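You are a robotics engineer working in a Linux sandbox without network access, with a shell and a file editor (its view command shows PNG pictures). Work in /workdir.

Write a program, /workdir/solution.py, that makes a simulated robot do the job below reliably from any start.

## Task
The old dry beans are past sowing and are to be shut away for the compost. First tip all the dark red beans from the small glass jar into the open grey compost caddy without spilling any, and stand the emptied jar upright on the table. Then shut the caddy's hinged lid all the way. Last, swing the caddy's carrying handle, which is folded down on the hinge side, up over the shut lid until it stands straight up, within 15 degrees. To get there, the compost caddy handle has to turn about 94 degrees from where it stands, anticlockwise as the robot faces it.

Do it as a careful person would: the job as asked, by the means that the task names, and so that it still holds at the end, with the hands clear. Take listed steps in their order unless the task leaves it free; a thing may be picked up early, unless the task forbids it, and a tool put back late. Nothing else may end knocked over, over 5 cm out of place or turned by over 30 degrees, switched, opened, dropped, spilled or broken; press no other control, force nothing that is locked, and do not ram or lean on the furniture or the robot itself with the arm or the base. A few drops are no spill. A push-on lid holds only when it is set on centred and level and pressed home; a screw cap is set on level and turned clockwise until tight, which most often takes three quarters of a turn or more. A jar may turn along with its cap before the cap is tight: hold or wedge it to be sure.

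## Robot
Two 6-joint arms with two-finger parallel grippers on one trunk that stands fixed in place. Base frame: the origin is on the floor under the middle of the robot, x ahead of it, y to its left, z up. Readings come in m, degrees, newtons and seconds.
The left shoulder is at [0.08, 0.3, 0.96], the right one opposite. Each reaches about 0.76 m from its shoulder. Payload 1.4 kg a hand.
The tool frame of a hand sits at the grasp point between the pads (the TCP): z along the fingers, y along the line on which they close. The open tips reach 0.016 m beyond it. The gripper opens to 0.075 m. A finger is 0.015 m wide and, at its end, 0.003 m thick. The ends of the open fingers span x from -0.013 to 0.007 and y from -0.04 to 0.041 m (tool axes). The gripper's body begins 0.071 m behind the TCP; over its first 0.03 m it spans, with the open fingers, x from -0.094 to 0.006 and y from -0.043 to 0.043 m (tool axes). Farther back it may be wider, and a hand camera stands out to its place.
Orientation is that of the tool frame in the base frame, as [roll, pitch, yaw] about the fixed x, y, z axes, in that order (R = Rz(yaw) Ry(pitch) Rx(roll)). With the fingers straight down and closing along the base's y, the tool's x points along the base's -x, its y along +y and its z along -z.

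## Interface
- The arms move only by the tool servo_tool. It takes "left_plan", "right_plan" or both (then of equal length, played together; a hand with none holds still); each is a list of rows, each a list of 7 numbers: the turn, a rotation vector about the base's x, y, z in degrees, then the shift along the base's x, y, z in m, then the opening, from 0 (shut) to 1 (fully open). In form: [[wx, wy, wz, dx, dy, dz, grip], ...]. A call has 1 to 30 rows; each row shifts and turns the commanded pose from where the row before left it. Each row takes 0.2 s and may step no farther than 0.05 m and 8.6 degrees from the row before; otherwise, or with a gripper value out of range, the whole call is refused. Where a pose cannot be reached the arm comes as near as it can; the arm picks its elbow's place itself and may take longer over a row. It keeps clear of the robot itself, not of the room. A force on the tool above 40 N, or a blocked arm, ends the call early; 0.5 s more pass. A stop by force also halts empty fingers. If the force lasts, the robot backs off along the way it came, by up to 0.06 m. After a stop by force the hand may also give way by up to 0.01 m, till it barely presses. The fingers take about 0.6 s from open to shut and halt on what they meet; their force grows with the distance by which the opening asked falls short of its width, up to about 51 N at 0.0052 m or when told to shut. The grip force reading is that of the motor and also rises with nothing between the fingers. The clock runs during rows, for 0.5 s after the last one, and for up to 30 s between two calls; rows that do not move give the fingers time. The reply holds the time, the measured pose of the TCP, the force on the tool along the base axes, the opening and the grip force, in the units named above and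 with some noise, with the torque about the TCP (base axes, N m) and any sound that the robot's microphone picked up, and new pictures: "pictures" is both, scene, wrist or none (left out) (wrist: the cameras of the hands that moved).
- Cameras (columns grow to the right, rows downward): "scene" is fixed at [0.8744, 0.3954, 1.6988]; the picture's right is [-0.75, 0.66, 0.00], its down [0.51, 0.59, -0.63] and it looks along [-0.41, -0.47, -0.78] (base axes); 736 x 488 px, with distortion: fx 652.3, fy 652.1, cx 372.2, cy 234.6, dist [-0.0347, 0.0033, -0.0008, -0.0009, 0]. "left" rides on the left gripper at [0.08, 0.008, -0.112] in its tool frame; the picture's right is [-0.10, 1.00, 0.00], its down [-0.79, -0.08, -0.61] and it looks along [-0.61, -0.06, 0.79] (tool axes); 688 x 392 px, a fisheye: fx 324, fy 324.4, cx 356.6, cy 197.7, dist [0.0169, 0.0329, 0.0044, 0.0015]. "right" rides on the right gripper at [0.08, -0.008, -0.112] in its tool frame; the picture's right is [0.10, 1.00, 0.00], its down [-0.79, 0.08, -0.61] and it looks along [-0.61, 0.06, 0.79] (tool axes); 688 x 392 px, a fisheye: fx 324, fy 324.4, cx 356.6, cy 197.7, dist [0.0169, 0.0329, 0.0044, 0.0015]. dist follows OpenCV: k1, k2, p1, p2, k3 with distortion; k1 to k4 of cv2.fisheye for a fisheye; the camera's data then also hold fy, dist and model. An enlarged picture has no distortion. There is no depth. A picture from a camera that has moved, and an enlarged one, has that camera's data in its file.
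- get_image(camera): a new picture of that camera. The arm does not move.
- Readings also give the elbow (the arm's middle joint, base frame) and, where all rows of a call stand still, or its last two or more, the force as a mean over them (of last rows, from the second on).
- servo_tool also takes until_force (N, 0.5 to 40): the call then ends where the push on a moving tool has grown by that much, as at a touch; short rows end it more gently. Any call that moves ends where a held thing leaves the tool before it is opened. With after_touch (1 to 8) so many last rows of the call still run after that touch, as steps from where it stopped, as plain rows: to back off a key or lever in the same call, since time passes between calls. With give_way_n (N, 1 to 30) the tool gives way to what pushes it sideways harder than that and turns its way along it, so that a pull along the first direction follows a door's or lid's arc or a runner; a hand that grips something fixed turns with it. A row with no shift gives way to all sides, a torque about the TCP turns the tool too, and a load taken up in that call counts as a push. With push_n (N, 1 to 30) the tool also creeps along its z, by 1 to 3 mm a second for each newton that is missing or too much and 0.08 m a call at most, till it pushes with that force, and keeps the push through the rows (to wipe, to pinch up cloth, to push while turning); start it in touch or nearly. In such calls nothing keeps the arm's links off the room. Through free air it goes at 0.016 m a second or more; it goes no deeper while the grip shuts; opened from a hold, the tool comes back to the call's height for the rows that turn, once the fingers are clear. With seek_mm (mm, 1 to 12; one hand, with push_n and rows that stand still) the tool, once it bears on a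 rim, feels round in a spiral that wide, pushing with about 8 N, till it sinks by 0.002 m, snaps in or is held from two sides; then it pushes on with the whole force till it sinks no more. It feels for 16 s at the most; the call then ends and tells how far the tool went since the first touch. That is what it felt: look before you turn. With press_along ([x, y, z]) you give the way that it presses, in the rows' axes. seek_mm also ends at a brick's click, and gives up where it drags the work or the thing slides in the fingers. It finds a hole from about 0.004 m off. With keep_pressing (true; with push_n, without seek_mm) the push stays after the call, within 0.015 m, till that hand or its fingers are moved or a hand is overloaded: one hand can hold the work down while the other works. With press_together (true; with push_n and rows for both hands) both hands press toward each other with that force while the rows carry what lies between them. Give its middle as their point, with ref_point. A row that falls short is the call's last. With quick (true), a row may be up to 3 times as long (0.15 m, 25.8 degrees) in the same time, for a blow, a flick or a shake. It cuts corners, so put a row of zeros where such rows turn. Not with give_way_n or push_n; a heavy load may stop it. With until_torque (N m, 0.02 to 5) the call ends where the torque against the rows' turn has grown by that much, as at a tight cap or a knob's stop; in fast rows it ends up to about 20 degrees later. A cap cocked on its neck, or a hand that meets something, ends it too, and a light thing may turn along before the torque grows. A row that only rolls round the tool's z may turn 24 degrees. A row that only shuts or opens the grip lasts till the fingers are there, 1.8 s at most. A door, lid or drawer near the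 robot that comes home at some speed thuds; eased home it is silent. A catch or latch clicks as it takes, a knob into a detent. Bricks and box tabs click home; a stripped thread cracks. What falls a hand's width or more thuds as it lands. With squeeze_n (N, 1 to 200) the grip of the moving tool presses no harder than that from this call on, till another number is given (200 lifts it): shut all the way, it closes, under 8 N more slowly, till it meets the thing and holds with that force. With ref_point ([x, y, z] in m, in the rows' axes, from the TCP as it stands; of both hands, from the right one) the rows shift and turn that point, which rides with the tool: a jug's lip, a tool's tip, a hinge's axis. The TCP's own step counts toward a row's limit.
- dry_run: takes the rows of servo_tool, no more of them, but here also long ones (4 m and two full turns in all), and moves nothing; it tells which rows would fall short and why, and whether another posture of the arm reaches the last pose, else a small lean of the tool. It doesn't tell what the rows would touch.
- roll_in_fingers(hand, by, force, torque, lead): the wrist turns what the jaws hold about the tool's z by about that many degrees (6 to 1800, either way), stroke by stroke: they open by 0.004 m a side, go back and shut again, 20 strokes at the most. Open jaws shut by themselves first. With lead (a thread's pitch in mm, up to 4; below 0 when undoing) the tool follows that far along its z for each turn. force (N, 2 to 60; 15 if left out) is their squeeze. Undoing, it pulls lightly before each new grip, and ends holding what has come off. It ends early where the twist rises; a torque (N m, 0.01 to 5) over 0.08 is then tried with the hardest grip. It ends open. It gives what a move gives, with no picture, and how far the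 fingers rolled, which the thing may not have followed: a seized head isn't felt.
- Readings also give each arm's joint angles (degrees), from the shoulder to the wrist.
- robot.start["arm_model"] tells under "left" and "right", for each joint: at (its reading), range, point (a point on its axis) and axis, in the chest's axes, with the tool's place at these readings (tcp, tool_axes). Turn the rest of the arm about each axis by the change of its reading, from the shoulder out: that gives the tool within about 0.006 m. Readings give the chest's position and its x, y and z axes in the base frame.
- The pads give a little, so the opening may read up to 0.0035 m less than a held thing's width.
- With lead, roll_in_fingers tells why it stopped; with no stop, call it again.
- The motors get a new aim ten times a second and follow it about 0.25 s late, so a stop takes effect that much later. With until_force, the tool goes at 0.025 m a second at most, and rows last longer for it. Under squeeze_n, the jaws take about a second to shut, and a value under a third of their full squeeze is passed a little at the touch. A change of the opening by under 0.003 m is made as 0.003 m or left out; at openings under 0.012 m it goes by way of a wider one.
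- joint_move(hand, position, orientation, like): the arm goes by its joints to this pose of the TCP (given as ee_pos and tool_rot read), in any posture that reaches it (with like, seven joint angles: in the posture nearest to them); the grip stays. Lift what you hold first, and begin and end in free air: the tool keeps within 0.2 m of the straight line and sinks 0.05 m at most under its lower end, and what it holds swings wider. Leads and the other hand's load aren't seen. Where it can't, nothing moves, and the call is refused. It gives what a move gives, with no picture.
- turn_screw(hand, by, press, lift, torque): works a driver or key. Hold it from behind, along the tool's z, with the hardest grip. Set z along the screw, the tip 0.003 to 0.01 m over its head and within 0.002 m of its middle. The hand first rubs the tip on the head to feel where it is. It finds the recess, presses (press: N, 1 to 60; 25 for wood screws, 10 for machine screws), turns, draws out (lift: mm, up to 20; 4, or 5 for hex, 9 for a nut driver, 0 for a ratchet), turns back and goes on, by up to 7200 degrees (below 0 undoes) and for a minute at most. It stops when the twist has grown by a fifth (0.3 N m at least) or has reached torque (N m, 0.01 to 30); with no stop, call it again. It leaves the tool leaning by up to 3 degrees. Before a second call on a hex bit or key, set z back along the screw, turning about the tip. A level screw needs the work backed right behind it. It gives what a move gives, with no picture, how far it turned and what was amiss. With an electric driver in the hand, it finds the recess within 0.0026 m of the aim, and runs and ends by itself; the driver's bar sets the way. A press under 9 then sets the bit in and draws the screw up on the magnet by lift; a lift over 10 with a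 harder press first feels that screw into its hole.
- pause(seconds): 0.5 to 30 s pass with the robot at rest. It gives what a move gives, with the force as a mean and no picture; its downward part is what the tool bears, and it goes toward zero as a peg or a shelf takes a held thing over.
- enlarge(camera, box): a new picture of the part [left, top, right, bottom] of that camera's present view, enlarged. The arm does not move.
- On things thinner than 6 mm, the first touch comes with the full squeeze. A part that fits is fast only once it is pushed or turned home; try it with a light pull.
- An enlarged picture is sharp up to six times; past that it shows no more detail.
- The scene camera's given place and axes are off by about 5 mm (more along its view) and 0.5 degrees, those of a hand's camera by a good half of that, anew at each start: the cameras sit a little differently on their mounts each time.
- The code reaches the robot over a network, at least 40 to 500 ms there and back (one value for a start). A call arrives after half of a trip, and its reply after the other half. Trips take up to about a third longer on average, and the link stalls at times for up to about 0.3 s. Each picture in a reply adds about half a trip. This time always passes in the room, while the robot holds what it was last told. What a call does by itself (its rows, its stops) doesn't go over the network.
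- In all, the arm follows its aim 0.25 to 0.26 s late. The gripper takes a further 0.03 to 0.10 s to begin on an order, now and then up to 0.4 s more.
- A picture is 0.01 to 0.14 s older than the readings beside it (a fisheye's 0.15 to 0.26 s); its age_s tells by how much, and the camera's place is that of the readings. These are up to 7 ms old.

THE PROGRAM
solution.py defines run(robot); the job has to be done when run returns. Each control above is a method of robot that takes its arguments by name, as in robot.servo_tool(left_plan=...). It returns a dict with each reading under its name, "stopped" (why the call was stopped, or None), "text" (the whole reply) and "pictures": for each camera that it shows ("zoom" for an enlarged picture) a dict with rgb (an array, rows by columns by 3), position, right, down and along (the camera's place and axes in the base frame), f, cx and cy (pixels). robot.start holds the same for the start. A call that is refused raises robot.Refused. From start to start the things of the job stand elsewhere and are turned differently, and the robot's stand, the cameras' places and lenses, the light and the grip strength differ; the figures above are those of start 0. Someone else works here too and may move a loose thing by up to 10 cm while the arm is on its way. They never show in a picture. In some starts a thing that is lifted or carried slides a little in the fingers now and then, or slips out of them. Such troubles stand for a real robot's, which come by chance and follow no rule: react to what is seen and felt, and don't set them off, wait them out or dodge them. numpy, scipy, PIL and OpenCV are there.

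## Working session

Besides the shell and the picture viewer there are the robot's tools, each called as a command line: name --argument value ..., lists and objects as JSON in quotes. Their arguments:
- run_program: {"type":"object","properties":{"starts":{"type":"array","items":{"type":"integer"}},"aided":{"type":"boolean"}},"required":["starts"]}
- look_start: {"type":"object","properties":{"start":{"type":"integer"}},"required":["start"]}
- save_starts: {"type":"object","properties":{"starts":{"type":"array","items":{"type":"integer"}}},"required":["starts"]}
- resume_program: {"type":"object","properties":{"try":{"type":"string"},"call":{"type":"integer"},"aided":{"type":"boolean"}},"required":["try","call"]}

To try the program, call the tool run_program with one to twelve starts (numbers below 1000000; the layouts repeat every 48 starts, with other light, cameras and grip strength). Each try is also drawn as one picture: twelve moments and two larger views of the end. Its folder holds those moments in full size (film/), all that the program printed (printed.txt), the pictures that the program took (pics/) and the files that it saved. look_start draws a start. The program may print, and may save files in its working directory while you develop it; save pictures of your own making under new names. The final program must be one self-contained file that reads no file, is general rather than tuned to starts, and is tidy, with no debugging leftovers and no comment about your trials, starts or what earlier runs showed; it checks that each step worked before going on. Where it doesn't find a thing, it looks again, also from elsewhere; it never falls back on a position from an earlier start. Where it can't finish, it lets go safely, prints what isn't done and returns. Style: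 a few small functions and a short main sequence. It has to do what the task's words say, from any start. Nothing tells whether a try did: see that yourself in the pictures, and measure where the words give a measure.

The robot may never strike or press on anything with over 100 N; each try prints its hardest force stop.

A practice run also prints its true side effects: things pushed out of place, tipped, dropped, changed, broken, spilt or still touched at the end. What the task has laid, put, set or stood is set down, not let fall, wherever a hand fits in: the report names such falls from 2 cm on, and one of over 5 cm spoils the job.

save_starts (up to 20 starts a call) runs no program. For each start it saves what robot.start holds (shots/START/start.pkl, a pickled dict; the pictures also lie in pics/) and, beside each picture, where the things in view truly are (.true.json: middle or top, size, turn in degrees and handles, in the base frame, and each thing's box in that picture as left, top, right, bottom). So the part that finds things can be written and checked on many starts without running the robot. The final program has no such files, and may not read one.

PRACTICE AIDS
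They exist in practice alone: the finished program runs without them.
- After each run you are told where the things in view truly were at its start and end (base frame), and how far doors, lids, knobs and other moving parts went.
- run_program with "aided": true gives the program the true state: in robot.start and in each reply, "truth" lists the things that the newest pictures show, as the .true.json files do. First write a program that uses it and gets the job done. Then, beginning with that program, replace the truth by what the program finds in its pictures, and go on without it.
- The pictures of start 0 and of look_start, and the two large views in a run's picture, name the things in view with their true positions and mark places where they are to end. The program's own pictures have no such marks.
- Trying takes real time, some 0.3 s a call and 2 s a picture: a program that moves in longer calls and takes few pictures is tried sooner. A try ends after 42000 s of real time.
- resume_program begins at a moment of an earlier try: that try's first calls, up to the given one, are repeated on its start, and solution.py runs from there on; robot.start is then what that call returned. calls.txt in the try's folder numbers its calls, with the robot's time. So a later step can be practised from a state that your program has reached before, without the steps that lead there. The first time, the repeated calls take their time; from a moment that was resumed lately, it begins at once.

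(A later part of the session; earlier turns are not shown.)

View /workdir/dev/v.png

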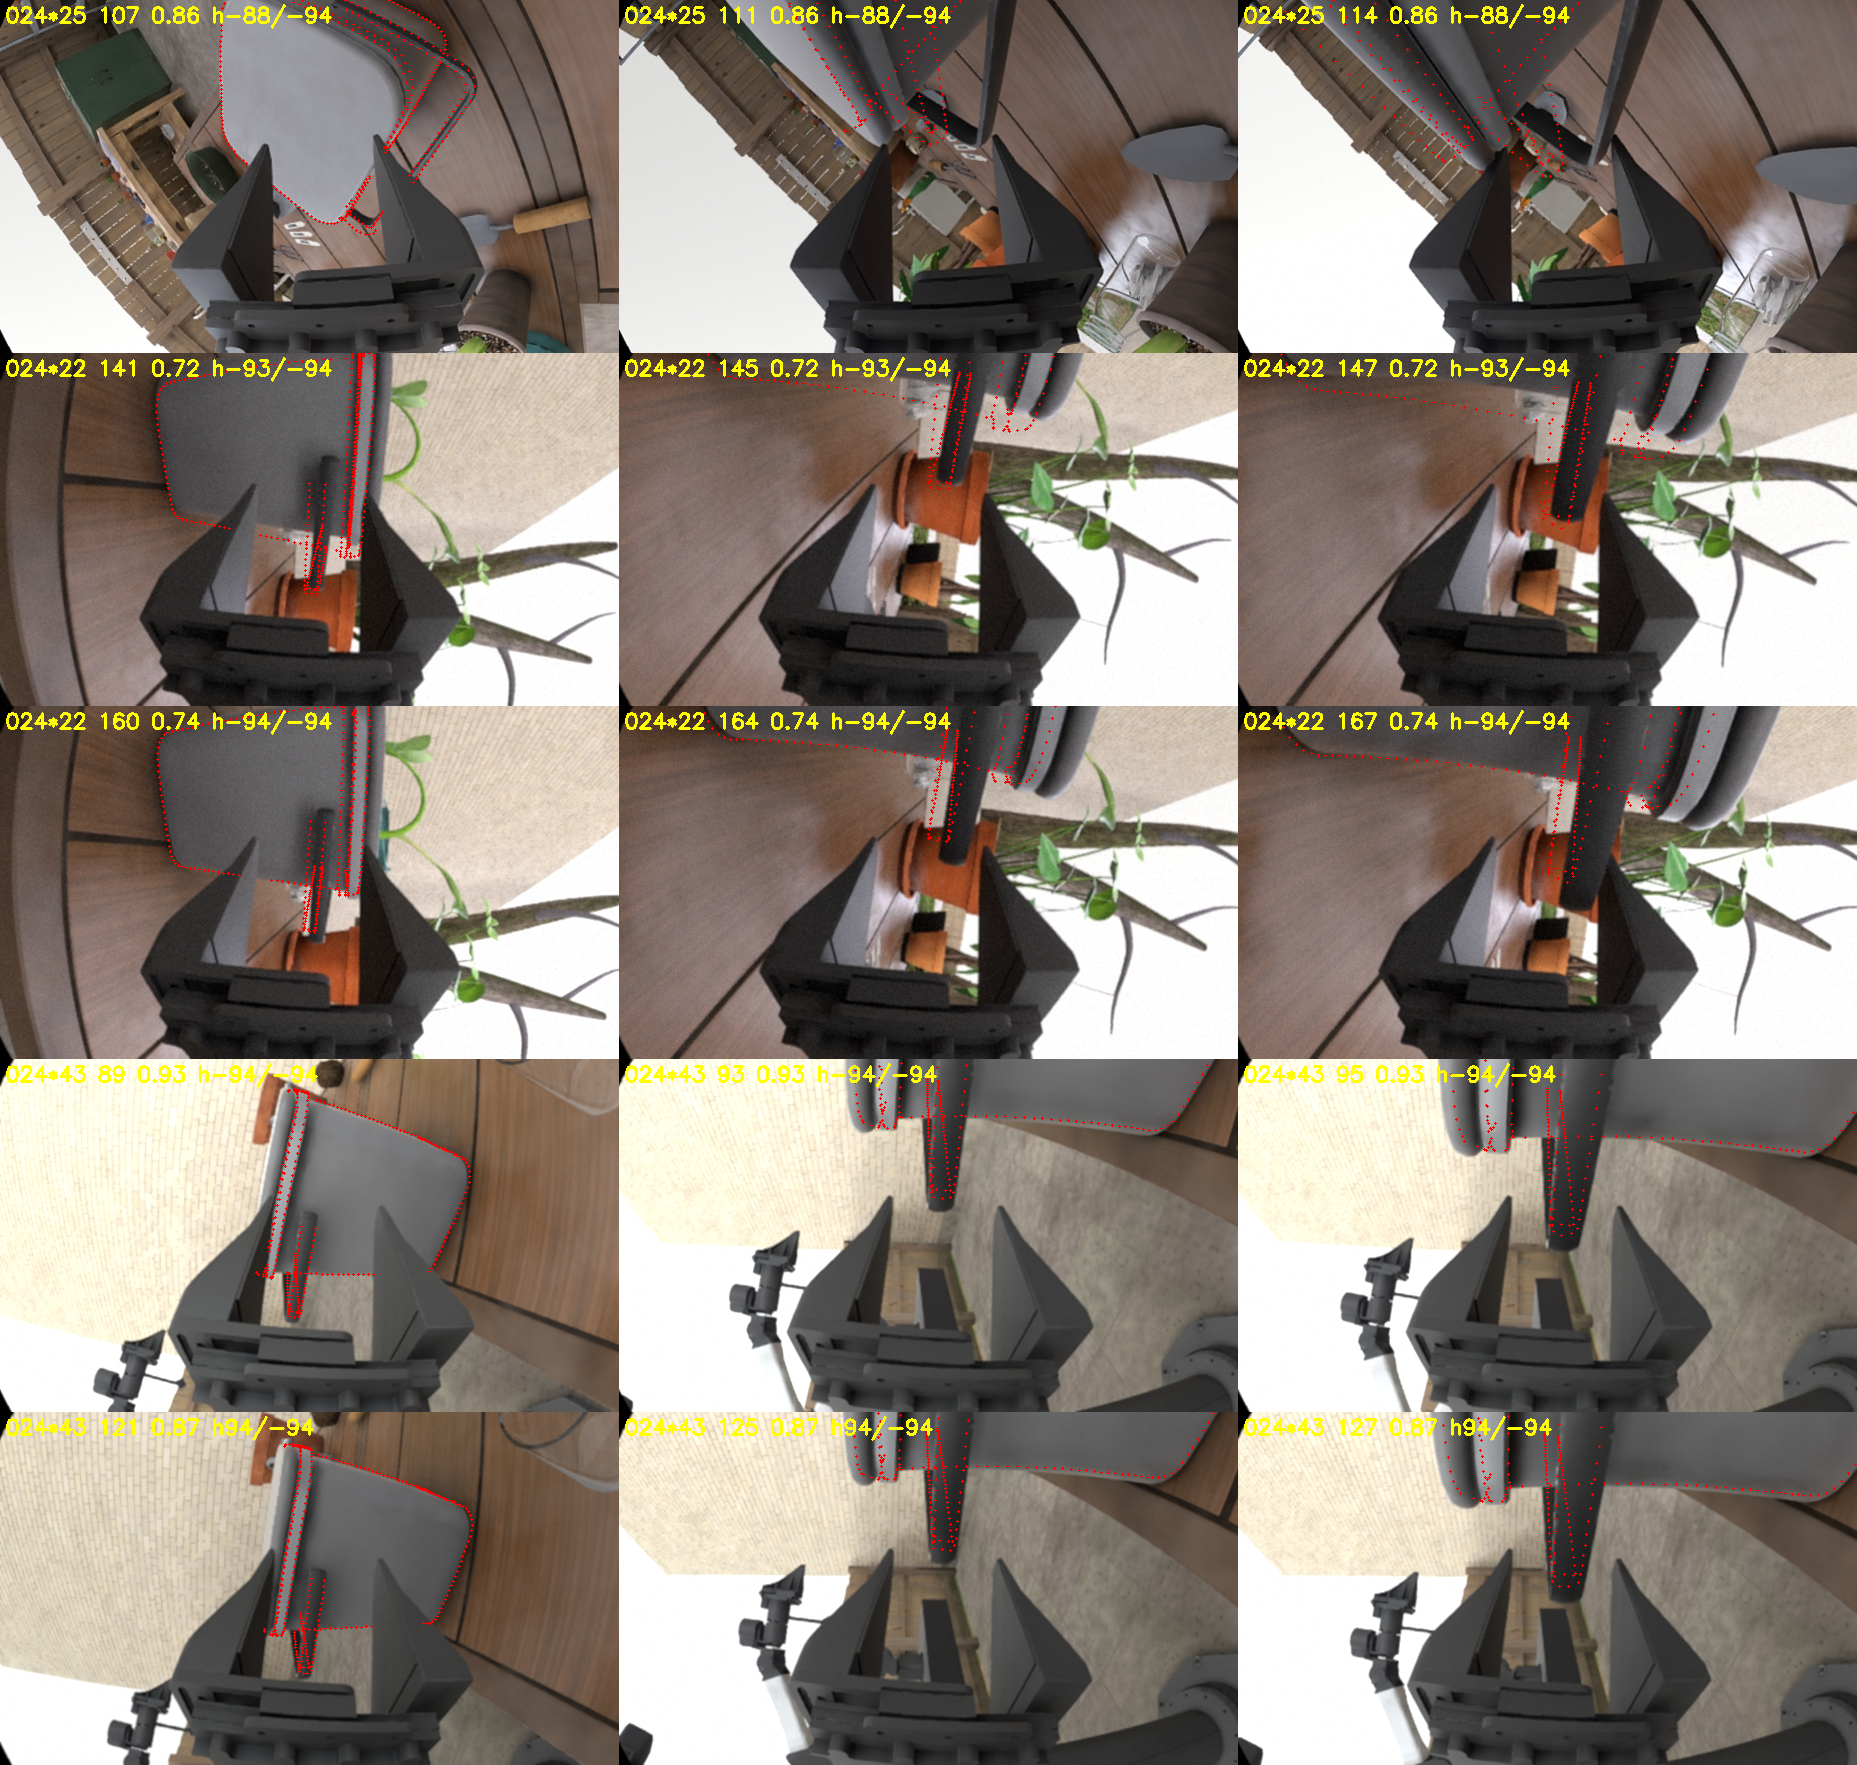

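```bash
cd /workdir/dev; wc -l src/*.py; cat src/a_base.py src/b_vision.py
```

```text
  239 src/a_base.py
  226 src/b_vision.py
  217 src/c_plan.py
  450 src/d_motion.py
 1132 total
"""Tip the beans into the compost caddy, shut its lid and stand its handle up."""
from itertools import product

import cv2
import numpy as np
from scipy.spatial.transform import Rotation

X, Y, UP = np.eye(3)
rad = np.radians
RNG = np.random.default_rng(0)

# The things of the job (m). The caddy's frame stands on the table, with x toward the lid's hinge.
TABLE = 0.74
JAR_R, JAR_H = 0.033, 0.085
RIM, HINGE, PIVOT = 0.188, (0.095, 0, 0.189), (0, 0, 0.16)
HANDLE_R, HANDLE_W, HANDLE_BEND = 0.127, 0.112, 0.015
LID_OPEN, HANDLE_DOWN = rad(108), rad(-94)
FULL_JAR, EMPTY_JAR = 2.2, 1.2
POUR_FROM, POUR_TO = rad(66), rad(123)

# The arms. A posture is (base yaw, shoulder, elbow, wrist pitch, wrist yaw, roll).
BASE = {"left": np.array([0.06, 0.3, 0.96]), "right": np.array([0.06, -0.3, 0.96])}
PARK = {"left": rad([45, -60, 130, 25, 0, 0]), "right": rad([-45, -60, 130, 25, 0, 0])}
LOOKOUTS = rad([[0, 80, 70, 0, 0], [5, 80, 85, 0, 0]])
OFFSET, UPPER, FORE, LINK, CRANK = 0.02, 0.264, 0.2522, 0.074, rad(13.76)
TCP = np.array([0.044, 0, 0.1663])
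LOW, HIGH = rad([-140, -88, 26, -88, -88, -118]), rad([140, 118, 165, 88, 88, 118])
REACH, FOLD, EASY_REACH = 0.5123, rad(178), 0.69
STIFFNESS = np.array([80, 80, 80, 10, 10, 10])
OPEN, WIDE = 0.075, 0.055
CAMERA, GAZE = np.array([0.08, 0, -0.112]), np.array([-0.42, 0, 0.9075])


class Hitch(Exception):
    """A step didn't work, and may be tried again; the message says what was seen or felt."""


# ---------------------------------------------------------------- poses (4 x 4, any number at once)

def dot(a, b):
    return (a * b).sum(-1)


def unit(v):
    return v / (np.linalg.norm(v, axis=-1, keepdims=True) + 1e-12)


def frame(position=(0, 0, 0), axes=np.eye(3)):
    position, axes = np.asarray(position, float), np.asarray(axes, float)
    pose = np.zeros(np.broadcast_shapes(position.shape[:-1], axes.shape[:-2]) + (4, 4))
    pose[..., :3, :3], pose[..., :3, 3], pose[..., 3, 3] = axes, position, 1
    return pose


def shift(x=0, y=0, z=0):
    return frame(np.stack(np.broadcast_arrays(x, y, z), -1))


def turn(axis, angle):
    angle = np.asarray(angle, float)[..., None, None]
    k = np.cross(np.eye(3), axis)
    return frame(axes=np.eye(3) + np.sin(angle) * k + (1 - np.cos(angle)) * (k @ k))


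def inverse(pose):
    axes = np.swapaxes(pose[..., :3, :3], -1, -2)
    return frame(-(axes @ pose[..., :3, 3:])[..., 0], axes)


def place(pose, points):
    return points @ np.swapaxes(pose[..., :3, :3], -1, -2) + pose[..., None, :3, 3]


def apart(a, b):
    return np.linalg.norm((a - b)[..., :3, 3], axis=-1)


def row(a, b):
    """The turn (degrees) and shift that lead from pose a to pose b."""
    return np.r_[Rotation.from_matrix(b[:3, :3] @ a[:3, :3].T).as_rotvec(degrees=True), (b - a)[:3, 3]]


def resample(path, at):
    return np.stack([np.interp(at, np.arange(len(path)), column) for column in np.transpose(path)], -1)


LEVEL = frame(axes=np.array([-UP, Y, X]).T)


def search(cost, low, high, chains=4, rounds=40, seeds=400, brood=32):
    """The cheapest point of a box and its cost, by an evolution strategy; cost rates many points at once."""
    low, span, n = np.array(low, float), np.subtract(high, low), len(low)

    def rate(points):
        return cost(low + span * points.reshape(-1, n)).reshape(points.shape[:-1])

    pool = RNG.random((chains, seeds, n))
    pool[0, 0] = 0.5
    mean = pool[np.arange(chains), rate(pool).argmin(1)]
    spread = np.tile(0.01 * np.eye(n), (chains, 1, 1))
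    for _ in range(rounds):
        steps = RNG.normal(size=(chains, brood, n)) @ np.linalg.cholesky(spread).swapaxes(1, 2)
        trial = np.clip(mean[:, None] + steps, 0, 1)
        trial[:, 0] = mean
        elite = np.take_along_axis(trial, rate(trial).argsort(1)[:, :brood // 4, None], 1)
        moves = elite - mean[:, None]
        spread = 0.75 * spread + moves.swapaxes(1, 2) @ moves / brood + 1e-9 * np.eye(n)
        mean = elite.mean(1)
    costs = rate(mean)
    return low + span * mean[costs.argmin()], costs.min()


# ---------------------------------------------------------------- the arm's model

def chain(hand, q):
    """The frames of upper arm, forearm, wrist and tool in posture q."""
    upper = frame(BASE[hand]) @ turn(UP, q[..., 0]) @ shift(OFFSET) @ turn(Y, q[..., 1])
    fore = upper @ shift(z=UPPER) @ turn(Y, q[..., 2] - CRANK)
    wrist = fore @ shift(z=FORE) @ turn(Y, q[..., 3] + CRANK) @ shift(z=LINK)
    return upper, fore, wrist, wrist @ turn(X, -q[..., 4]) @ turn(UP, q[..., 5]) @ frame(TCP)


def tool_at(hand, q):
    return chain(hand, q)[-1]


def solve(hand, pose):
    """The posture for a tool pose, and how much reach is left there."""
    x, z = pose[..., :3, 0], pose[..., :3, 2]
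    wrist = pose[..., :3, 3] - pose[..., :3, :3] @ TCP - BASE[hand]
    out = unit(wrist * [1, 1, 0])
    pitch = np.arctan2(-z[..., 2], dot(z, out)) + np.pi / 2
    under = np.cos(pitch)[..., None] * out - np.sin(pitch)[..., None] * UP
    r, h = dot(wrist, out) - OFFSET - LINK * np.sin(pitch), wrist[..., 2] - LINK * np.cos(pitch)
    span = np.clip(np.hypot(r, h), 0.05, REACH)
    bend = np.arccos((span**2 - UPPER**2 - FORE**2) / (2 * UPPER * FORE))
    lean = np.arctan2(r, h) - np.arctan2(FORE * np.sin(bend), UPPER + FORE * np.cos(bend))
    q = [np.arctan2(wrist[..., 1], wrist[..., 0]), lean, bend + CRANK, pitch - lean - bend - CRANK,
         np.arcsin(np.clip(dot(z, np.cross(UP, out)), -1, 1)), np.arctan2(dot(x, np.cross(z, under)), dot(x, under))]
    return np.stack(q, -1), REACH - np.hypot(r, h)


def posture(hand, pose):
    return solve(hand, pose)[0]


def levers(hand, q):
    """How far the tool rises for each radian of each joint."""
    height = tool_at(hand, q[..., None, :] + 1e-4 * np.eye(7, 6))[..., 2, 3]
    return (height[..., :6] - height[..., 6:]) / 1e-4


def joint_room(q):
    """How far the arm is from a joint's end, and from folding its hand onto itself."""
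    return np.minimum(np.minimum(q - LOW, HIGH - q).min(-1), FOLD - q[..., 2] - q[..., 3])


# Balls (x, y, z, radius) that fill each part in its own frame.
FINGER = np.array([[0, 1, 10, 5], [-8, 2, 4, 5], [1, 3, -4, 6], [-14, 4, -8, 7], [-2, 6, -18, 8], [-22, 7, -22, 9],
                   [-6, 10, -36, 12], [-34, 11, -38, 13], [-10, 15, -58, 18], [-44, 15, -58, 18], [-78, 16, -64, 18]]) / 1e3
PALM = np.array([[x, y, -83, 17] for x in (-8, -44, -80) for y in (-32, 0, 32)] + [[-44, 0, z, 33] for z in (-112, -145, -178)]
                + [[-82, 0, -110, 20], [5, 0, -128, 14], [30, 0, -128, 14], [55, 0, -128, 14], [88, 0, -123, 19]]) / 1e3
WRIST = np.array([[-64, 0, 0, 42], [-10, 0, -72, 48], [-50, 0, -60, 36]]) / 1e3
FOREARM = np.array([[0, 0, 0, 48], [-25, 0, 50, 42], [-22, 0, 100, 38], [-15, 0, 150, 38], [-8, 0, 200, 38]]) / 1e3
UPPERARM = np.array([[0, 0, z, 42] for z in (150, 210)]) / 1e3
TIPS = 16


def hand_balls(width, jar=None):
    """The balls of the hand, the fingertips' first, and of a jar held at that pose in the tool frame."""
    fingers = np.stack([(FINGER + [0, width / 2, 0, 0]) * [1, side, 1, 1] for side in (1, -1)], 1).reshape(-1, 4)
    held = [] if jar is None else [np.c_[place(jar, np.outer([0.015, 0.07], UP)), [0.036, 0.036]]]
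    return np.vstack([fingers, PALM, *held])


def arm_balls(hand, q, shape):
    parts = [UPPERARM, FOREARM, WRIST, shape][::-1]
    centres = [place(pose, part[:, :3]) for pose, part in zip(chain(hand, q)[::-1], parts)]
    return np.concatenate(centres, -2).astype(np.float32), np.vstack(parts)[:, 3].astype(np.float32)


# ---------------------------------------------------------------- the room's model

def slab(pose, half, corner=0.0):
    """A solid: a box about a pose, its upright edges rounded."""
    return inverse(pose).astype(np.float32), np.float32(half), np.float32(corner)


def distance(points, solid):
    to_local, half, corner = solid
    d = np.abs(place(to_local, points)) - half
    a, b, up = d[..., 0] + corner, d[..., 1] + corner, d[..., 2]
    flat = np.hypot(np.maximum(a, 0), np.maximum(b, 0)) + np.minimum(np.maximum(a, b), 0) - corner
    return np.hypot(np.maximum(flat, 0), np.maximum(up, 0)) + np.minimum(np.maximum(flat, up), 0)


def standing(x, y, yaw=0):
    return shift(x, y, TABLE) @ turn(UP, yaw)


def lid_frame(caddy, angle):
    return caddy @ frame(HINGE) @ turn(Y, angle)


def handle_frame(caddy, angle):
    return caddy @ frame(PIVOT) @ turn(Y, -angle)


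def strap(u):
    """A frame on the handle's strap, u along it from the middle, in the handle's frame; z points inward."""
    straight, sign = HANDLE_W - HANDLE_BEND, np.sign(u)
    bend = np.clip((np.abs(u) - straight) / HANDLE_BEND, 0, np.pi / 2)
    rest = np.maximum(np.abs(u) - straight - HANDLE_BEND * np.pi / 2, 0)
    return (shift(0, np.clip(u, -straight, straight), HANDLE_R - HANDLE_BEND) @ turn(X, -sign * bend)
            @ shift(0, sign * rest, HANDLE_BEND) @ turn(X, np.pi))


def body_solids(caddy):
    return [slab(caddy @ shift(z=RIM / 2), (0.095, 0.108, RIM / 2), 0.032)]


def lid_solids(caddy, angle, thick=0.014):
    return [slab(lid_frame(caddy, angle) @ shift(-0.098, 0, 0.013 - thick / 2), (0.098, 0.108, thick / 2), 0.032)]


def handle_solids(caddy, angle):
    return [slab(handle_frame(caddy, angle) @ shift(z=HANDLE_R / 2), (0.006, HANDLE_W + 0.003, HANDLE_R / 2 + 0.003))]


def jar_solids(jar):
    return [slab(jar @ shift(z=JAR_H / 2), (JAR_R, JAR_R, JAR_H / 2), JAR_R)]


def table_top(height=TABLE):
    return slab(shift(z=height - 0.5), (3, 3, 0.5))


TRUNK = [slab(shift(0.02, 0, 0.84), (0.135, 0.44, 0.065)), slab(shift(z=1.4), (0.06, 0.06, 0.5), 0.06)]
PLANTS = slab(shift(0.6, 0.92, 0.5), (1, 0.5, 0.47))
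from a_base import *


# ---------------------------------------------------------------- seeing

class View:
    """A picture, with its camera and the maps that the models are matched against."""

    def __init__(self, picture, blockers):
        self.picture, self.blockers = picture, blockers
        self.eye = np.array(picture["position"], float)
        self.axes = np.array([picture["right"], picture["down"], picture["along"]], float)
        rgb = cv2.GaussianBlur(picture["rgb"].astype(np.float32), (0, 0), 1.0)
        r, g, b = cv2.split(rgb)
        self.red = np.clip(((r - g - 2 * np.maximum(g - b, 0)) / (r + 20) - 0.1) / 0.15, 0, 1)
        self.grey = np.clip((0.2 - (np.maximum(r, g) - b) / (rgb.max(2) + 1)) / 0.08, 0, 1)
        self.light = np.log(rgb.mean(2) + 15)
        self.edges = self.edge_distances(np.dstack([self.light, 2 * np.log((r + 15) / (b + 15))]))

    @staticmethod
    def edge_distances(layers):
        """For eight directions, how far each pixel is from an edge that runs that way."""
        dx, dy = cv2.Sobel(layers, -1, 1, 0), cv2.Sobel(layers, -1, 0, 1)
        best = np.hypot(dx, dy).argmax(2)[..., None]
        dx, dy = (np.take_along_axis(d, best, 2)[..., 0] * 1000 for d in (dx, dy))
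        strong = max(180.0, 3.0 * float(np.median(np.hypot(dx, dy))))
        edge = cv2.Canny(dx.astype(np.int16), dy.astype(np.int16), strong / 2, strong, L2gradient=True) > 0
        way = np.arctan2(dx, -dy)
        along = [edge & (np.abs(np.sin(way - k * np.pi / 8)) < 0.33) for k in range(8)]
        return np.stack([cv2.distanceTransform((~a).astype(np.uint8), cv2.DIST_L2, 5) for a in along], -1)

    def project(self, points):
        p = self.picture
        x, y, z = np.moveaxis((points - self.eye) @ self.axes.T, -1, 0)
        r = np.hypot(x, y) + 1e-9
        if p.get("model") == "fisheye":
            angle = np.arctan2(r, z)
            scale = angle * np.polyval([*p["dist"][::-1], 1], np.minimum(angle, 1.3) ** 2) / r
        else:
            z = np.maximum(z, 1e-3)
            scale = np.polyval([*p.get("dist", [0, 0])[1::-1], 1], np.minimum(r / z, 1) ** 2) / z
        return p["cx"] + p["f"] * x * scale, p["cy"] + p.get("fy", p["f"]) * y * scale

    def pick(self, layer, pixels, *more, outside=0.0):
        u, v = (np.rint(c).astype(int) for c in pixels)
        rows, columns = layer.shape[:2]
        inside = (u >= 0) & (u < columns) & (v >= 0) & (v < rows)
        return np.where(inside, layer[(v.clip(0, rows - 1), u.clip(0, columns - 1), *more)], outside)

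    def pixels_per_metre(self, point):
        return self.picture["f"] / np.linalg.norm(point - self.eye)

    def shows(self, points, solids=()):
        """Which points lie in the picture, and behind neither the robot nor the solids."""
        way = unit(self.eye - points)
        seen = self.pick(self.light, self.project(points)) > 0
        reach = np.linalg.norm(self.eye - points, axis=-1, keepdims=True)
        for centres, radii in self.blockers:
            offsets = centres - points[:, None]
            along = np.clip(dot(offsets, way[:, None]), 0, reach)
            beside = np.linalg.norm(offsets - along[..., None] * way[:, None], axis=-1) > radii
            seen &= (beside | (np.linalg.norm(centres - self.eye, axis=-1) < 0.04)).all(1)
        ray = points[:, None] + np.minimum(np.arange(0.008, 0.35, 0.008), reach)[..., None] * way[:, None]
        for solid in solids:
            seen &= distance(ray, solid).min(1) > 0
        return seen

    def match(self, poses, dashes, tolerance):
        """For each pose, the share of a model's dashes that lie on edges of the picture."""
        (u, v), (u2, v2) = (self.project(place(poses, dashes[:, end])) for end in (0, 1))
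        way = np.rint(np.arctan2(v2 - v, u2 - u) * 8 / np.pi).astype(int) % 8
        off = self.pick(self.edges, (u, v), way, outside=99)
        scale = tolerance * self.pixels_per_metre(poses[..., :3, 3].reshape(-1, 3).mean(0))
        return (1 / (1 + (off / scale) ** 2)).sum(-1) / max(len(dashes), 20)

    def mean(self, layer, poses, points):
        return self.pick(layer, self.project(place(poses, points))).mean(-1)


def ring(half_x, half_y, corner, z):
    """A closed, level, rounded rectangle."""
    angles = np.concatenate([np.linspace(k, k + 1, 7) for k in range(4)]) * np.pi / 2
    signs = np.repeat([[1, 1], [-1, 1], [-1, -1], [1, -1]], 7, 0)
    flat = signs * [half_x - corner, half_y - corner] + corner * np.c_[np.cos(angles), np.sin(angles)]
    return np.c_[np.vstack([flat, flat[:1]]), np.full(29, z)]


def contour(eye, *rings):
    """The outline, seen from the eye, of the convex body that the rings span."""
    cloud = np.vstack(rings)
    ahead = unit(cloud.mean(0) - eye)
    side = unit(np.cross(ahead, UP))
    flat = (cloud - eye) @ np.array([side, np.cross(ahead, side)]).T / dot(cloud - eye, ahead)[:, None]
    corners = cv2.convexHull(flat.astype(np.float32), returnPoints=False)[:, 0]
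    return cloud[np.r_[corners, corners[0]]]


def dashed(lines, spacing):
    """Evenly spaced short dashes, each a pair of points, along some lines."""
    dashes = []
    for line in lines:
        run = np.r_[0, np.cumsum(np.linalg.norm(np.diff(line, axis=0), axis=1))]
        at = np.arange(spacing / 3, run[-1] - 0.002, spacing)[:, None] + [0, 0.002]
        dashes.append(np.stack([np.interp(at, run, c) for c in line.T], -1))
    return np.vstack(dashes)


def fit(view, pose, dashes_at, slack, swivel, bonus=lambda poses: 0):
    """The pose near a guess at which a model matches best, and its score.

    The model may shift by slack and turn by swivel (each along its x, y, z); the second pass is a finer one.
    """
    for share, tolerance in ((1, 0.004), (0.4, 0.0015)):
        dashes = dashes_at(pose)
        if len(dashes) < 8:
            return pose, 0.0
        middle = frame(dashes[:, 0].mean(0))

        def moved(v):
            return pose @ middle @ frame(v[..., :3], Rotation.from_rotvec(v[..., 3:]).as_matrix()) @ inverse(middle)

        def cost(v):
            poses = moved(v)
            return 0.02 * ((v / (box + 1e-9)) ** 2).sum(-1) - view.match(poses, dashes, tolerance) - bonus(poses)

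        box = share * np.r_[slack, swivel]
        v, price = search(cost, -box, box, chains=3, rounds=20)
        pose = moved(v)
    return pose, -price


def handle_lines(eye, angle):
    """Both edges of the handle's strap, seen from the eye, in the caddy's frame."""
    at = handle_frame(frame(), angle) @ strap(np.linspace(-0.225, 0.225, 91))
    across = unit(np.cross(at[:, :3, 1], eye - at[:, :3, 3]))
    half = np.hypot(0.006 * dot(across, at[:, :3, 0]), 0.003 * dot(across, at[:, :3, 2]))[:, None]
    return [at[:, :3, 3] + half * across, at[:, :3, 3] - half * across]


def caddy_dashes(view, caddy, lid, handle, spacing=0.012, body=True, hidden_by=()):
    """The edges of the caddy that show in this view, in its own frame; the handle's if its angle is given."""
    eye = place(inverse(caddy), view.eye[None])[0]
    cover = lid_frame(frame(), lid) @ shift(-0.095)
    lines = [] if handle is None else handle_lines(eye, handle)
    if body:
        lines += [contour(eye, ring(0.075, 0.088, 0.028, 0.002), ring(0.089, 0.102, 0.03, 0.178)),
                  contour(eye, place(cover, ring(0.095, 0.108, 0.036, 0.001)), place(cover, ring(0.093, 0.106, 0.036, 0.009))),
                  contour(eye, ring(0.095, 0.108, 0.036, 0.181), ring(0.095, 0.108, 0.036, 0.186)), ring(0.086, 0.099, 0.028, RIM)]
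    solids = [slab(caddy @ shift(z=0.09), (0.07, 0.083, 0.09), 0.026), slab(caddy @ shift(z=0.176), (0.089, 0.102, 0.009), 0.03),
              slab(caddy @ cover @ shift(z=0.005), (0.091, 0.104, 0.006), 0.034)]
    dashes = dashed(lines, spacing)
    return dashes[view.shows(place(caddy, dashes[:, 0]), [*solids, *hidden_by])]


def fit_caddy(view, caddy, lid, handle):
    return fit(view, caddy, lambda pose: caddy_dashes(view, pose, lid, handle), [0.02, 0.02, 0], [0, 0, 0.15])


def fit_near_caddy(view, caddy, lid, handle, slack, hidden_by=()):
    """The caddy's pose in a hand camera's view, and its score; the hand's own errors make it seem to lean."""
    top = np.vstack([ring(half, half, 0.02, RIM)[:28:2] for half in (0.03, 0.055, 0.075)])
    top = top[view.shows(place(caddy, top), hidden_by)]
    greyness = (lambda poses: 0.3 * view.mean(view.grey, poses, top)) if len(top) else (lambda poses: 0.2)
    return fit(view, caddy, lambda pose: caddy_dashes(view, pose, lid, handle, 0.005, True, hidden_by), [slack] * 3, [3 * slack] * 3, greyness)


def spot_caddy(view, lid, handle):
    """The likeliest pose of the caddy anywhere before the robot, and its score."""
    x, y = (c.ravel() for c in np.meshgrid(np.arange(0.25, 0.85, 0.012), np.arange(-0.5, 0.5, 0.012)))
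    inner = np.vstack([ring(0.06, 0.06, 0.06, z)[:28:4] for z in (0.03, 0.1, 0.17)])
    grey = view.mean(view.grey, standing(x, y), inner)
    likely = np.argsort(-grey)[:max(400, (grey > 0.85).sum())]
    found, blockers, view.blockers = [], view.blockers, ()
    for yaw in rad(np.arange(0, 360, 10)):
        poses = standing(x[likely], y[likely], yaw)
        scores = view.match(poses, caddy_dashes(view, standing(0.55, 0, yaw), lid, handle, 0.02), 0.006)
        found.append((scores.max(), poses[scores.argmax()]))
    view.blockers = blockers
    found.sort(key=lambda one: -one[0])
    return max((fit_caddy(view, pose, lid, handle) for _, pose in found[:6]), key=lambda one: one[1])


BEANS = np.vstack([ring(0.02, 0.02, 0.02, z)[:28:3] for z in (0.015, 0.03)])


def jar_dashes(view, jar, solids=()):
    eye = place(inverse(jar), view.eye[None])[0]
    foot, rim = ring(JAR_R, JAR_R, JAR_R, 0.002), ring(JAR_R, JAR_R, JAR_R, JAR_H)
    dashes = dashed([contour(eye, foot, rim), ring(0.031, 0.031, 0.031, JAR_H)], 0.004)
    return dashes[view.shows(place(jar, dashes[:, 0]), solids)]


def fit_jar(view, jar, solids, slack, swivel):
    """The pose of the jar with its beans near a guess, and its score."""
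    beans = BEANS[view.shows(place(jar, BEANS), solids)]
    redness = (lambda poses: 0.4 * view.mean(view.red, poses, beans)) if len(beans) else (lambda poses: 0)
    return fit(view, jar, lambda pose: jar_dashes(view, pose, solids), slack, swivel, redness)


def spot_jar(view, solids):
    """The likeliest pose of the jar of beans anywhere on the table, and its score."""
    poses = standing(*(c.ravel() for c in np.meshgrid(np.arange(0.1, 1.0, 0.008), np.arange(-0.9, 0.7, 0.008))))
    red = view.mean(view.red, poses, BEANS)
    red[distance(poses[:, :3, 3] + 0.04 * UP, solids[0]) < 0.01] = 0
    found = [(poses[0], 0.0)]
    while red.max() > 0.15 and len(found) < 4:
        best = poses[red.argmax()]
        found.append(fit_jar(view, best, solids, [0.03, 0.03, 0], [0, 0, 0]))
        red[apart(poses, best) < 0.06] = 0
    return max(found, key=lambda one: one[1])


def bean_area(view, jar):
    """How much of the jar's inside is bean red, in square metres."""
    inside = np.zeros(view.red.shape, np.uint8)
    corners = np.stack(view.project(place(jar, contour(place(inverse(jar), view.eye[None])[0], ring(0.03, 0.03, 0.03, 0), ring(0.03, 0.03, 0.03, 0.03)))), -1)
    cv2.fillConvexPoly(inside, corners.astype(np.int32), 1)
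    blobs = cv2.morphologyEx(inside * (view.red > 0.5), cv2.MORPH_OPEN, np.ones((5, 5)))
    return blobs.sum() / view.pixels_per_metre(jar[:3, 3]) ** 2


def handle_angle(view, caddy, lid):
    """The handle's angle at which its strap matches best, and its score."""
    angles = np.linspace(HANDLE_DOWN, -HANDLE_DOWN, 127)
    scores = [view.match(caddy, caddy_dashes(view, caddy, lid, angle, 0.008, body=False), 0.002) for angle in angles]
    return angles[np.argmax(scores)], max(scores)
```

```bash
cd /workdir/dev; cat src/c_plan.py
```

```text
from a_base import *


# ---------------------------------------------------------------- planning

def short(value, wanted, scale):
    """A cost that is about 1 at the wanted value, fades above it and climbs below it."""
    return 2 * np.logaddexp(0, (wanted - value) / scale) ** 2


def gaps(hand, q, shape, solids, touched=()):
    """The arm's distance from each solid; the fingertips don't count for the touched ones."""
    centres, radii = arm_balls(hand, q, shape)
    firsts = [0] * len(solids) + [TIPS] * len(touched)
    return np.stack([(distance(centres[..., first:, :], solid) - radii[first:]).min(-1)
                     for solid, first in zip([*solids, *touched], firsts)], -1)


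def strain(hand, poses, shape, solids, touched=(), clear=0.02):
    """The cost of taking the tool through poses (plans x steps): joint ends, reach, jumps and near misses."""
    q, slack = solve(hand, poses)
    cost = short(joint_room(q), rad(0.5), rad(1)) + short(slack, 0, 0.002)
    cost += short(gaps(hand, q, shape, solids, touched), clear, 0.008).sum(-1)
    jumps = np.abs(np.diff(q, axis=-2)).max((-1, -2), initial=0)
    return (cost.max(-1) + cost.mean(-1)) / 2 + short(-jumps, -rad(50), rad(8))


def tilt_of(jar):
    return np.arccos(np.clip(jar[..., 2, 2], -1, 1))


def plan_route(hand, start, goal, shape, solids, jar=None):
    """Postures that lead round the solids and high over the table, a held jar never tilting far."""
    t, ends = np.linspace(0, 1, 28)[:, None], np.array([start, goal])
    bulge = 4 * t * (1 - t)

    def path(v):
        return start + (goal - start) * t + bulge * (v[..., None, :6] * (1 - t) + v[..., None, 6:] * t)

    def overtilt(q):
        if jar is None:
            return np.zeros(q.shape[:-1])
        allowed = np.maximum(np.linspace(*tilt_of(tool_at(hand, ends) @ jar), len(t)), rad(48))
        return np.maximum(tilt_of(tool_at(hand, q) @ jar) - allowed, 0)

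    def cost(v):
        q = path(v)
        gap = gaps(hand, q, shape, [table_top(), *solids])
        steps = short(gap[..., 1:], 0.03, 0.012).sum(-1) + short(gap[..., 0], 0.1 * np.sqrt(bulge[:, 0]), 0.015)
        steps += 40 * np.maximum(-joint_room(q), 0) + 1000 * np.maximum(0.008 - gap, 0).sum(-1)
        return (steps + (overtilt(q) / rad(4)) ** 2).mean(-1) + 0.5 * (v**2).sum(-1)

    at_start, at_goal = gaps(hand, ends, shape, solids)
    needed = np.minimum(at_start - 0.005, np.clip(at_goal - 0.005, 0.002, 0.015))
    for chains in (1, 4, 8):
        q = path(search(cost, [-1.2] * 12, [1.2] * 12, chains=chains, rounds=30, seeds=30)[0])
        if (gaps(hand, q, shape, solids) > needed).all() and overtilt(q).max() < rad(8):
            return q
    raise Hitch("there is no clear way for the arm")


def backed(pose, back):
    """The tool pose drawn back from a grip on the jar, on a line that slopes up a little."""
    level = unit(pose[..., :3, 2] * [1, 1, 0])
    return frame(np.asarray(back)[..., None] * (0.2 * UP - level)) @ pose


def plan_grasp(hand, jar, solids):
    """A grip from the side, as the tool's pose in the jar's frame, and its cost."""
    def hold(v):
        yaw, pitch, height, depth = v.T
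        return turn(UP, yaw) @ shift(depth, 0, height) @ turn(Y, pitch) @ LEVEL

    def cost(v):
        poses = backed((jar @ hold(v))[:, None], np.array([0.1, 0.05, 0]))
        q = posture(hand, poses[:, -1])
        low = short(gaps(hand, q, hand_balls(OPEN), [table_top(jar[2, 3])])[:, 0], 0.01, 0.004)
        odd = (((v[:, 1:] - [rad(24), 0.062, 0]) / [rad(6), 0.01, 0.006]) ** 2).sum(-1) + q[:, 4] ** 2
        return strain(hand, poses, hand_balls(OPEN), solids) + low + odd

    v, cost = search(cost, [-2.5, rad(14), 0.05, -0.026], [2.5, rad(35), 0.076, 0.004], chains=2)
    return hold(v), cost


def jar_tipped(lip, heading, tilt, side):
    """The jar's pose when it tips that way over a lip, which lies at the angle side round its rim."""
    return frame(lip) @ turn(UP, heading) @ turn(Y, tilt) @ shift(-JAR_R, 0, -JAR_H) @ turn(UP, -side)


def landing_room(caddy, lip, heading, tilt):
    """How far inside the caddy's opening the beans fall, slow and fast ones from both edges of the stream."""
    spout = (turn(UP, heading) @ turn(Y, tilt))[..., None, :3, :3]
    edge, fast = np.array([[-1, 0], [1, 0], [-1, 1], [1, 1]]).T[..., None]
    sideways, speed = edge * spout[..., 1], fast * np.interp(tilt, rad([70, 112]), [0.2, 0.55])[..., None, None]
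    start, velocity = lip[..., None, :] + 0.018 * sideways, speed * spout[..., 2] + 0.1 * sideways
    drop = np.maximum(start[..., 2] - TABLE - RIM, 0)
    time = (velocity[..., 2] + np.sqrt(velocity[..., 2] ** 2 + 2 * 9.8 * drop)) / 9.8
    return -distance(start + velocity * time[..., None], slab(caddy, (0.085, 0.098, 9), 0.025)).max(-1)


def plan_pour(hand, caddy, jar, solids, last_tilt):
    """The poses through which the jar (held at a pose in the tool frame) is tipped over the caddy, and their cost.

    A knot is the lip's place over the rim's middle (3), the hand's bearing and the side of the jar that
    the beans leave by, which is to lie between the fingers. The steepest knot is the hardest to reach,
    so it is found first, and the way to it is worked out backward from there.
    """
    out = caddy[:3, 3] - BASE[hand]
    shape, tool = hand_balls(2 * JAR_R, jar), inverse(jar)
    tilts = np.r_[POUR_FROM, np.linspace(rad(85), last_tilt, 4)]

    def spout(knots, tilt):
        heading = np.arctan2(out[1], out[0]) + knots[..., 3] + knots[..., 4]
        return caddy[:3, 3] + RIM * UP + knots[..., :3], heading, tilt, knots[..., 4]

    def leg(a, b, tilt_a, tilt_b, count=4):
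        knots, tilt = np.linspace(a, b, count, axis=-2), np.linspace(tilt_a, tilt_b, count)
        lip, heading, _, side = pour = spout(knots, tilt)
        spill = short(landing_room(caddy, lip, heading, tilt), np.interp(tilt, rad([68, 90]), [-0.01, 0.034]), 0.008)
        spill += (side / np.interp(tilt, rad([80, 105]), rad([110, 56]))) ** 6 + 4 * knots[..., 2]
        swing = ((a - b) ** 2) @ [10, 10, 3, 0.3, 0.3]
        return strain(hand, jar_tipped(*pour) @ tool, shape, solids, clear=0.026) + spill.mean(-1) + swing

    def refine(knots, k, neighbours, reach):
        def cost(v):
            return sum(leg(v, knots[n], tilts[k], tilts[n]) for n in neighbours)

        box = reach * np.array([0.07, 0.07, 0.13, 1, 0.8])
        knots[k], _ = search(cost, knots[k] - box, knots[k] + box, chains=2, rounds=20, seeds=150)

    plans = []
    for sign in (1, -1) * 4:
        if len(plans) > 1 and min(price for price, _ in plans) < 1.2:
            break
        ends = np.sort(sign * np.array([[0.3, 0], [2, 1.4]]), axis=0)
        last, _ = search(lambda v: leg(v, v, last_tilt, last_tilt, 1),
                         [-0.07, -0.07, 0.03, *ends[0]], [0.07, 0.07, 0.2, *ends[1]], chains=6, rounds=50)
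        knots = np.tile(last, (5, 1))
        for k in (3, 2, 1, 0):
            knots[k] = knots[k + 1]
            refine(knots, k, [k + 1], 1)
        for k in (1, 2, 3, 4, 2, 1, 0):
            refine(knots, k, [n for n in (k - 1, k + 1) if 0 <= n < 5], 0.6)
        plans.append((max(leg(knots[k], knots[k + 1], tilts[k], tilts[k + 1]) for k in range(4)), knots))
    price, knots = min(plans, key=lambda plan: plan[0])
    at = np.linspace(0, 4, 17)
    return jar_tipped(*spout(resample(knots, at), np.interp(at, range(5), tilts))), price


def fingertips_on(hand, lid, along, across, yaw, pitch, roll):
    """The tool's pose with its fingertips on the outside of the lid; yaw counts from the arm's outward line."""
    tip = (lid @ shift(-along, across, 0.015))[..., :3, 3]
    out = tip - BASE[hand]
    return frame(tip) @ turn(UP, np.arctan2(out[..., 1], out[..., 0]) + yaw) @ turn(Y, pitch) @ LEVEL @ turn(UP, roll) @ shift(z=-0.012)


def plan_nudge(hand, caddy, solids):
    """Tool poses that push the lid from behind until it sinks by its own weight, and their cost."""
    def poses(v, count):
        share = np.linspace(0, 1, count)
        angles = np.interp(share, [0, 1], [LID_OPEN + rad(15), rad(45)])
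        first, last = v[..., None, :5], v[..., None, 5:]
        return fingertips_on(hand, lid_frame(caddy, angles), *np.moveaxis(first + (last - first) * share[:, None], -1, 0)), angles

    def cost(v):
        path, angles = poses(v, 7)
        aside = 200 * ((v[:, [0, 5]] - 0.14) ** 2).sum(-1) + 100 * (v[:, [1, 6]] ** 2).sum(-1)
        swing = 0.2 * ((v[:, 2:5] - v[:, 7:]) ** 2).sum(-1)
        return strain(hand, path, hand_balls(0), solids, lid_solids(caddy, angles, 0.06)) + aside + swing

    v, price = search(cost, [0.1, -0.07, -1.6, -0.3, -2] * 2, [0.16, 0.07, 1.6, 1.5, 2] * 2, chains=3)
    return poses(v, 12)[0], price


def plan_press(hand, caddy, solids):
    """The tool's pose in which the arm presses on the lid's catch most stiffly, and its cost."""
    def pose(v):
        return fingertips_on(hand, lid_frame(caddy, 0), *v.T)

    def cost(v):
        path = shift(z=np.array([0.04, 0])) @ pose(v)[:, None]
        give = (levers(hand, posture(hand, path[:, 1])) ** 2 / STIFFNESS).sum(-1)
        return strain(hand, path, hand_balls(0), solids, lid_solids(caddy, 0)) + 8 * give / v[:, 0] ** 2 + 400 * v[:, 1] ** 2

    v, price = search(cost, [0.11, -0.04, -1.5, 0.4, -2], [0.157, 0.04, 1.5, 1.7, 2], chains=2, rounds=30)
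    return pose(v), price


def plan_look(hand, near, target, solids):
    """A posture close to the near one in which the hand's camera has the target well in its picture."""
    def cost(v):
        pose = tool_at(hand, near + v)
        way = place(inverse(pose), target[None])[:, 0] - CAMERA
        askew = 30 * (1 - unit(way) @ GAZE) + 100 * (np.linalg.norm(way, axis=-1) - 0.33) ** 2
        return strain(hand, pose[:, None], hand_balls(OPEN), solids, clear=0.035) + askew + (v**2).sum(-1)

    return near + search(cost, [-0.7] * 6, [0.7] * 6, chains=2, rounds=25)[0]


def plan_swing(hand, caddy, angle, solids):
    """Tool poses, in the caddy's frame, that hold the handle from that angle to upright, and their cost."""
    def poses(v, count):
        share = np.linspace(0, 1, count)
        u, flip, twist0, twist1, lean0, lean1 = v.T[..., None]
        return (handle_frame(frame(), angle * (1 - share)) @ strap(u) @ turn(Y, twist0 + (twist1 - twist0) * share)
                @ turn(X, lean0 + (lean1 - lean0) * share) @ turn(UP, np.copysign(np.pi / 2, flip)))

    def cost(v):
        path, angles = caddy @ poses(v, 7), angle * np.linspace(1, 0, 7)
        back = shift(z=np.array([-0.06, 0]))
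        price = strain(hand, path, hand_balls(0.012), solids, clear=0.012)
        for end in (0, -1):
            price += strain(hand, path[:, end, None] @ back, hand_balls(WIDE), solids, clear=0.012) / 2
        return price + 0.6 * (v[:, 2:4] ** 4).sum(-1) + 0.3 * (v[:, 2:] ** 2).sum(-1)

    v, price = search(cost, [-0.135, -1, -1.3, -1.3, -1, -1], [0.135, 1, 1.3, 1.3, 1, 1], chains=6, rounds=30)
    return poses(v, 16), price
```

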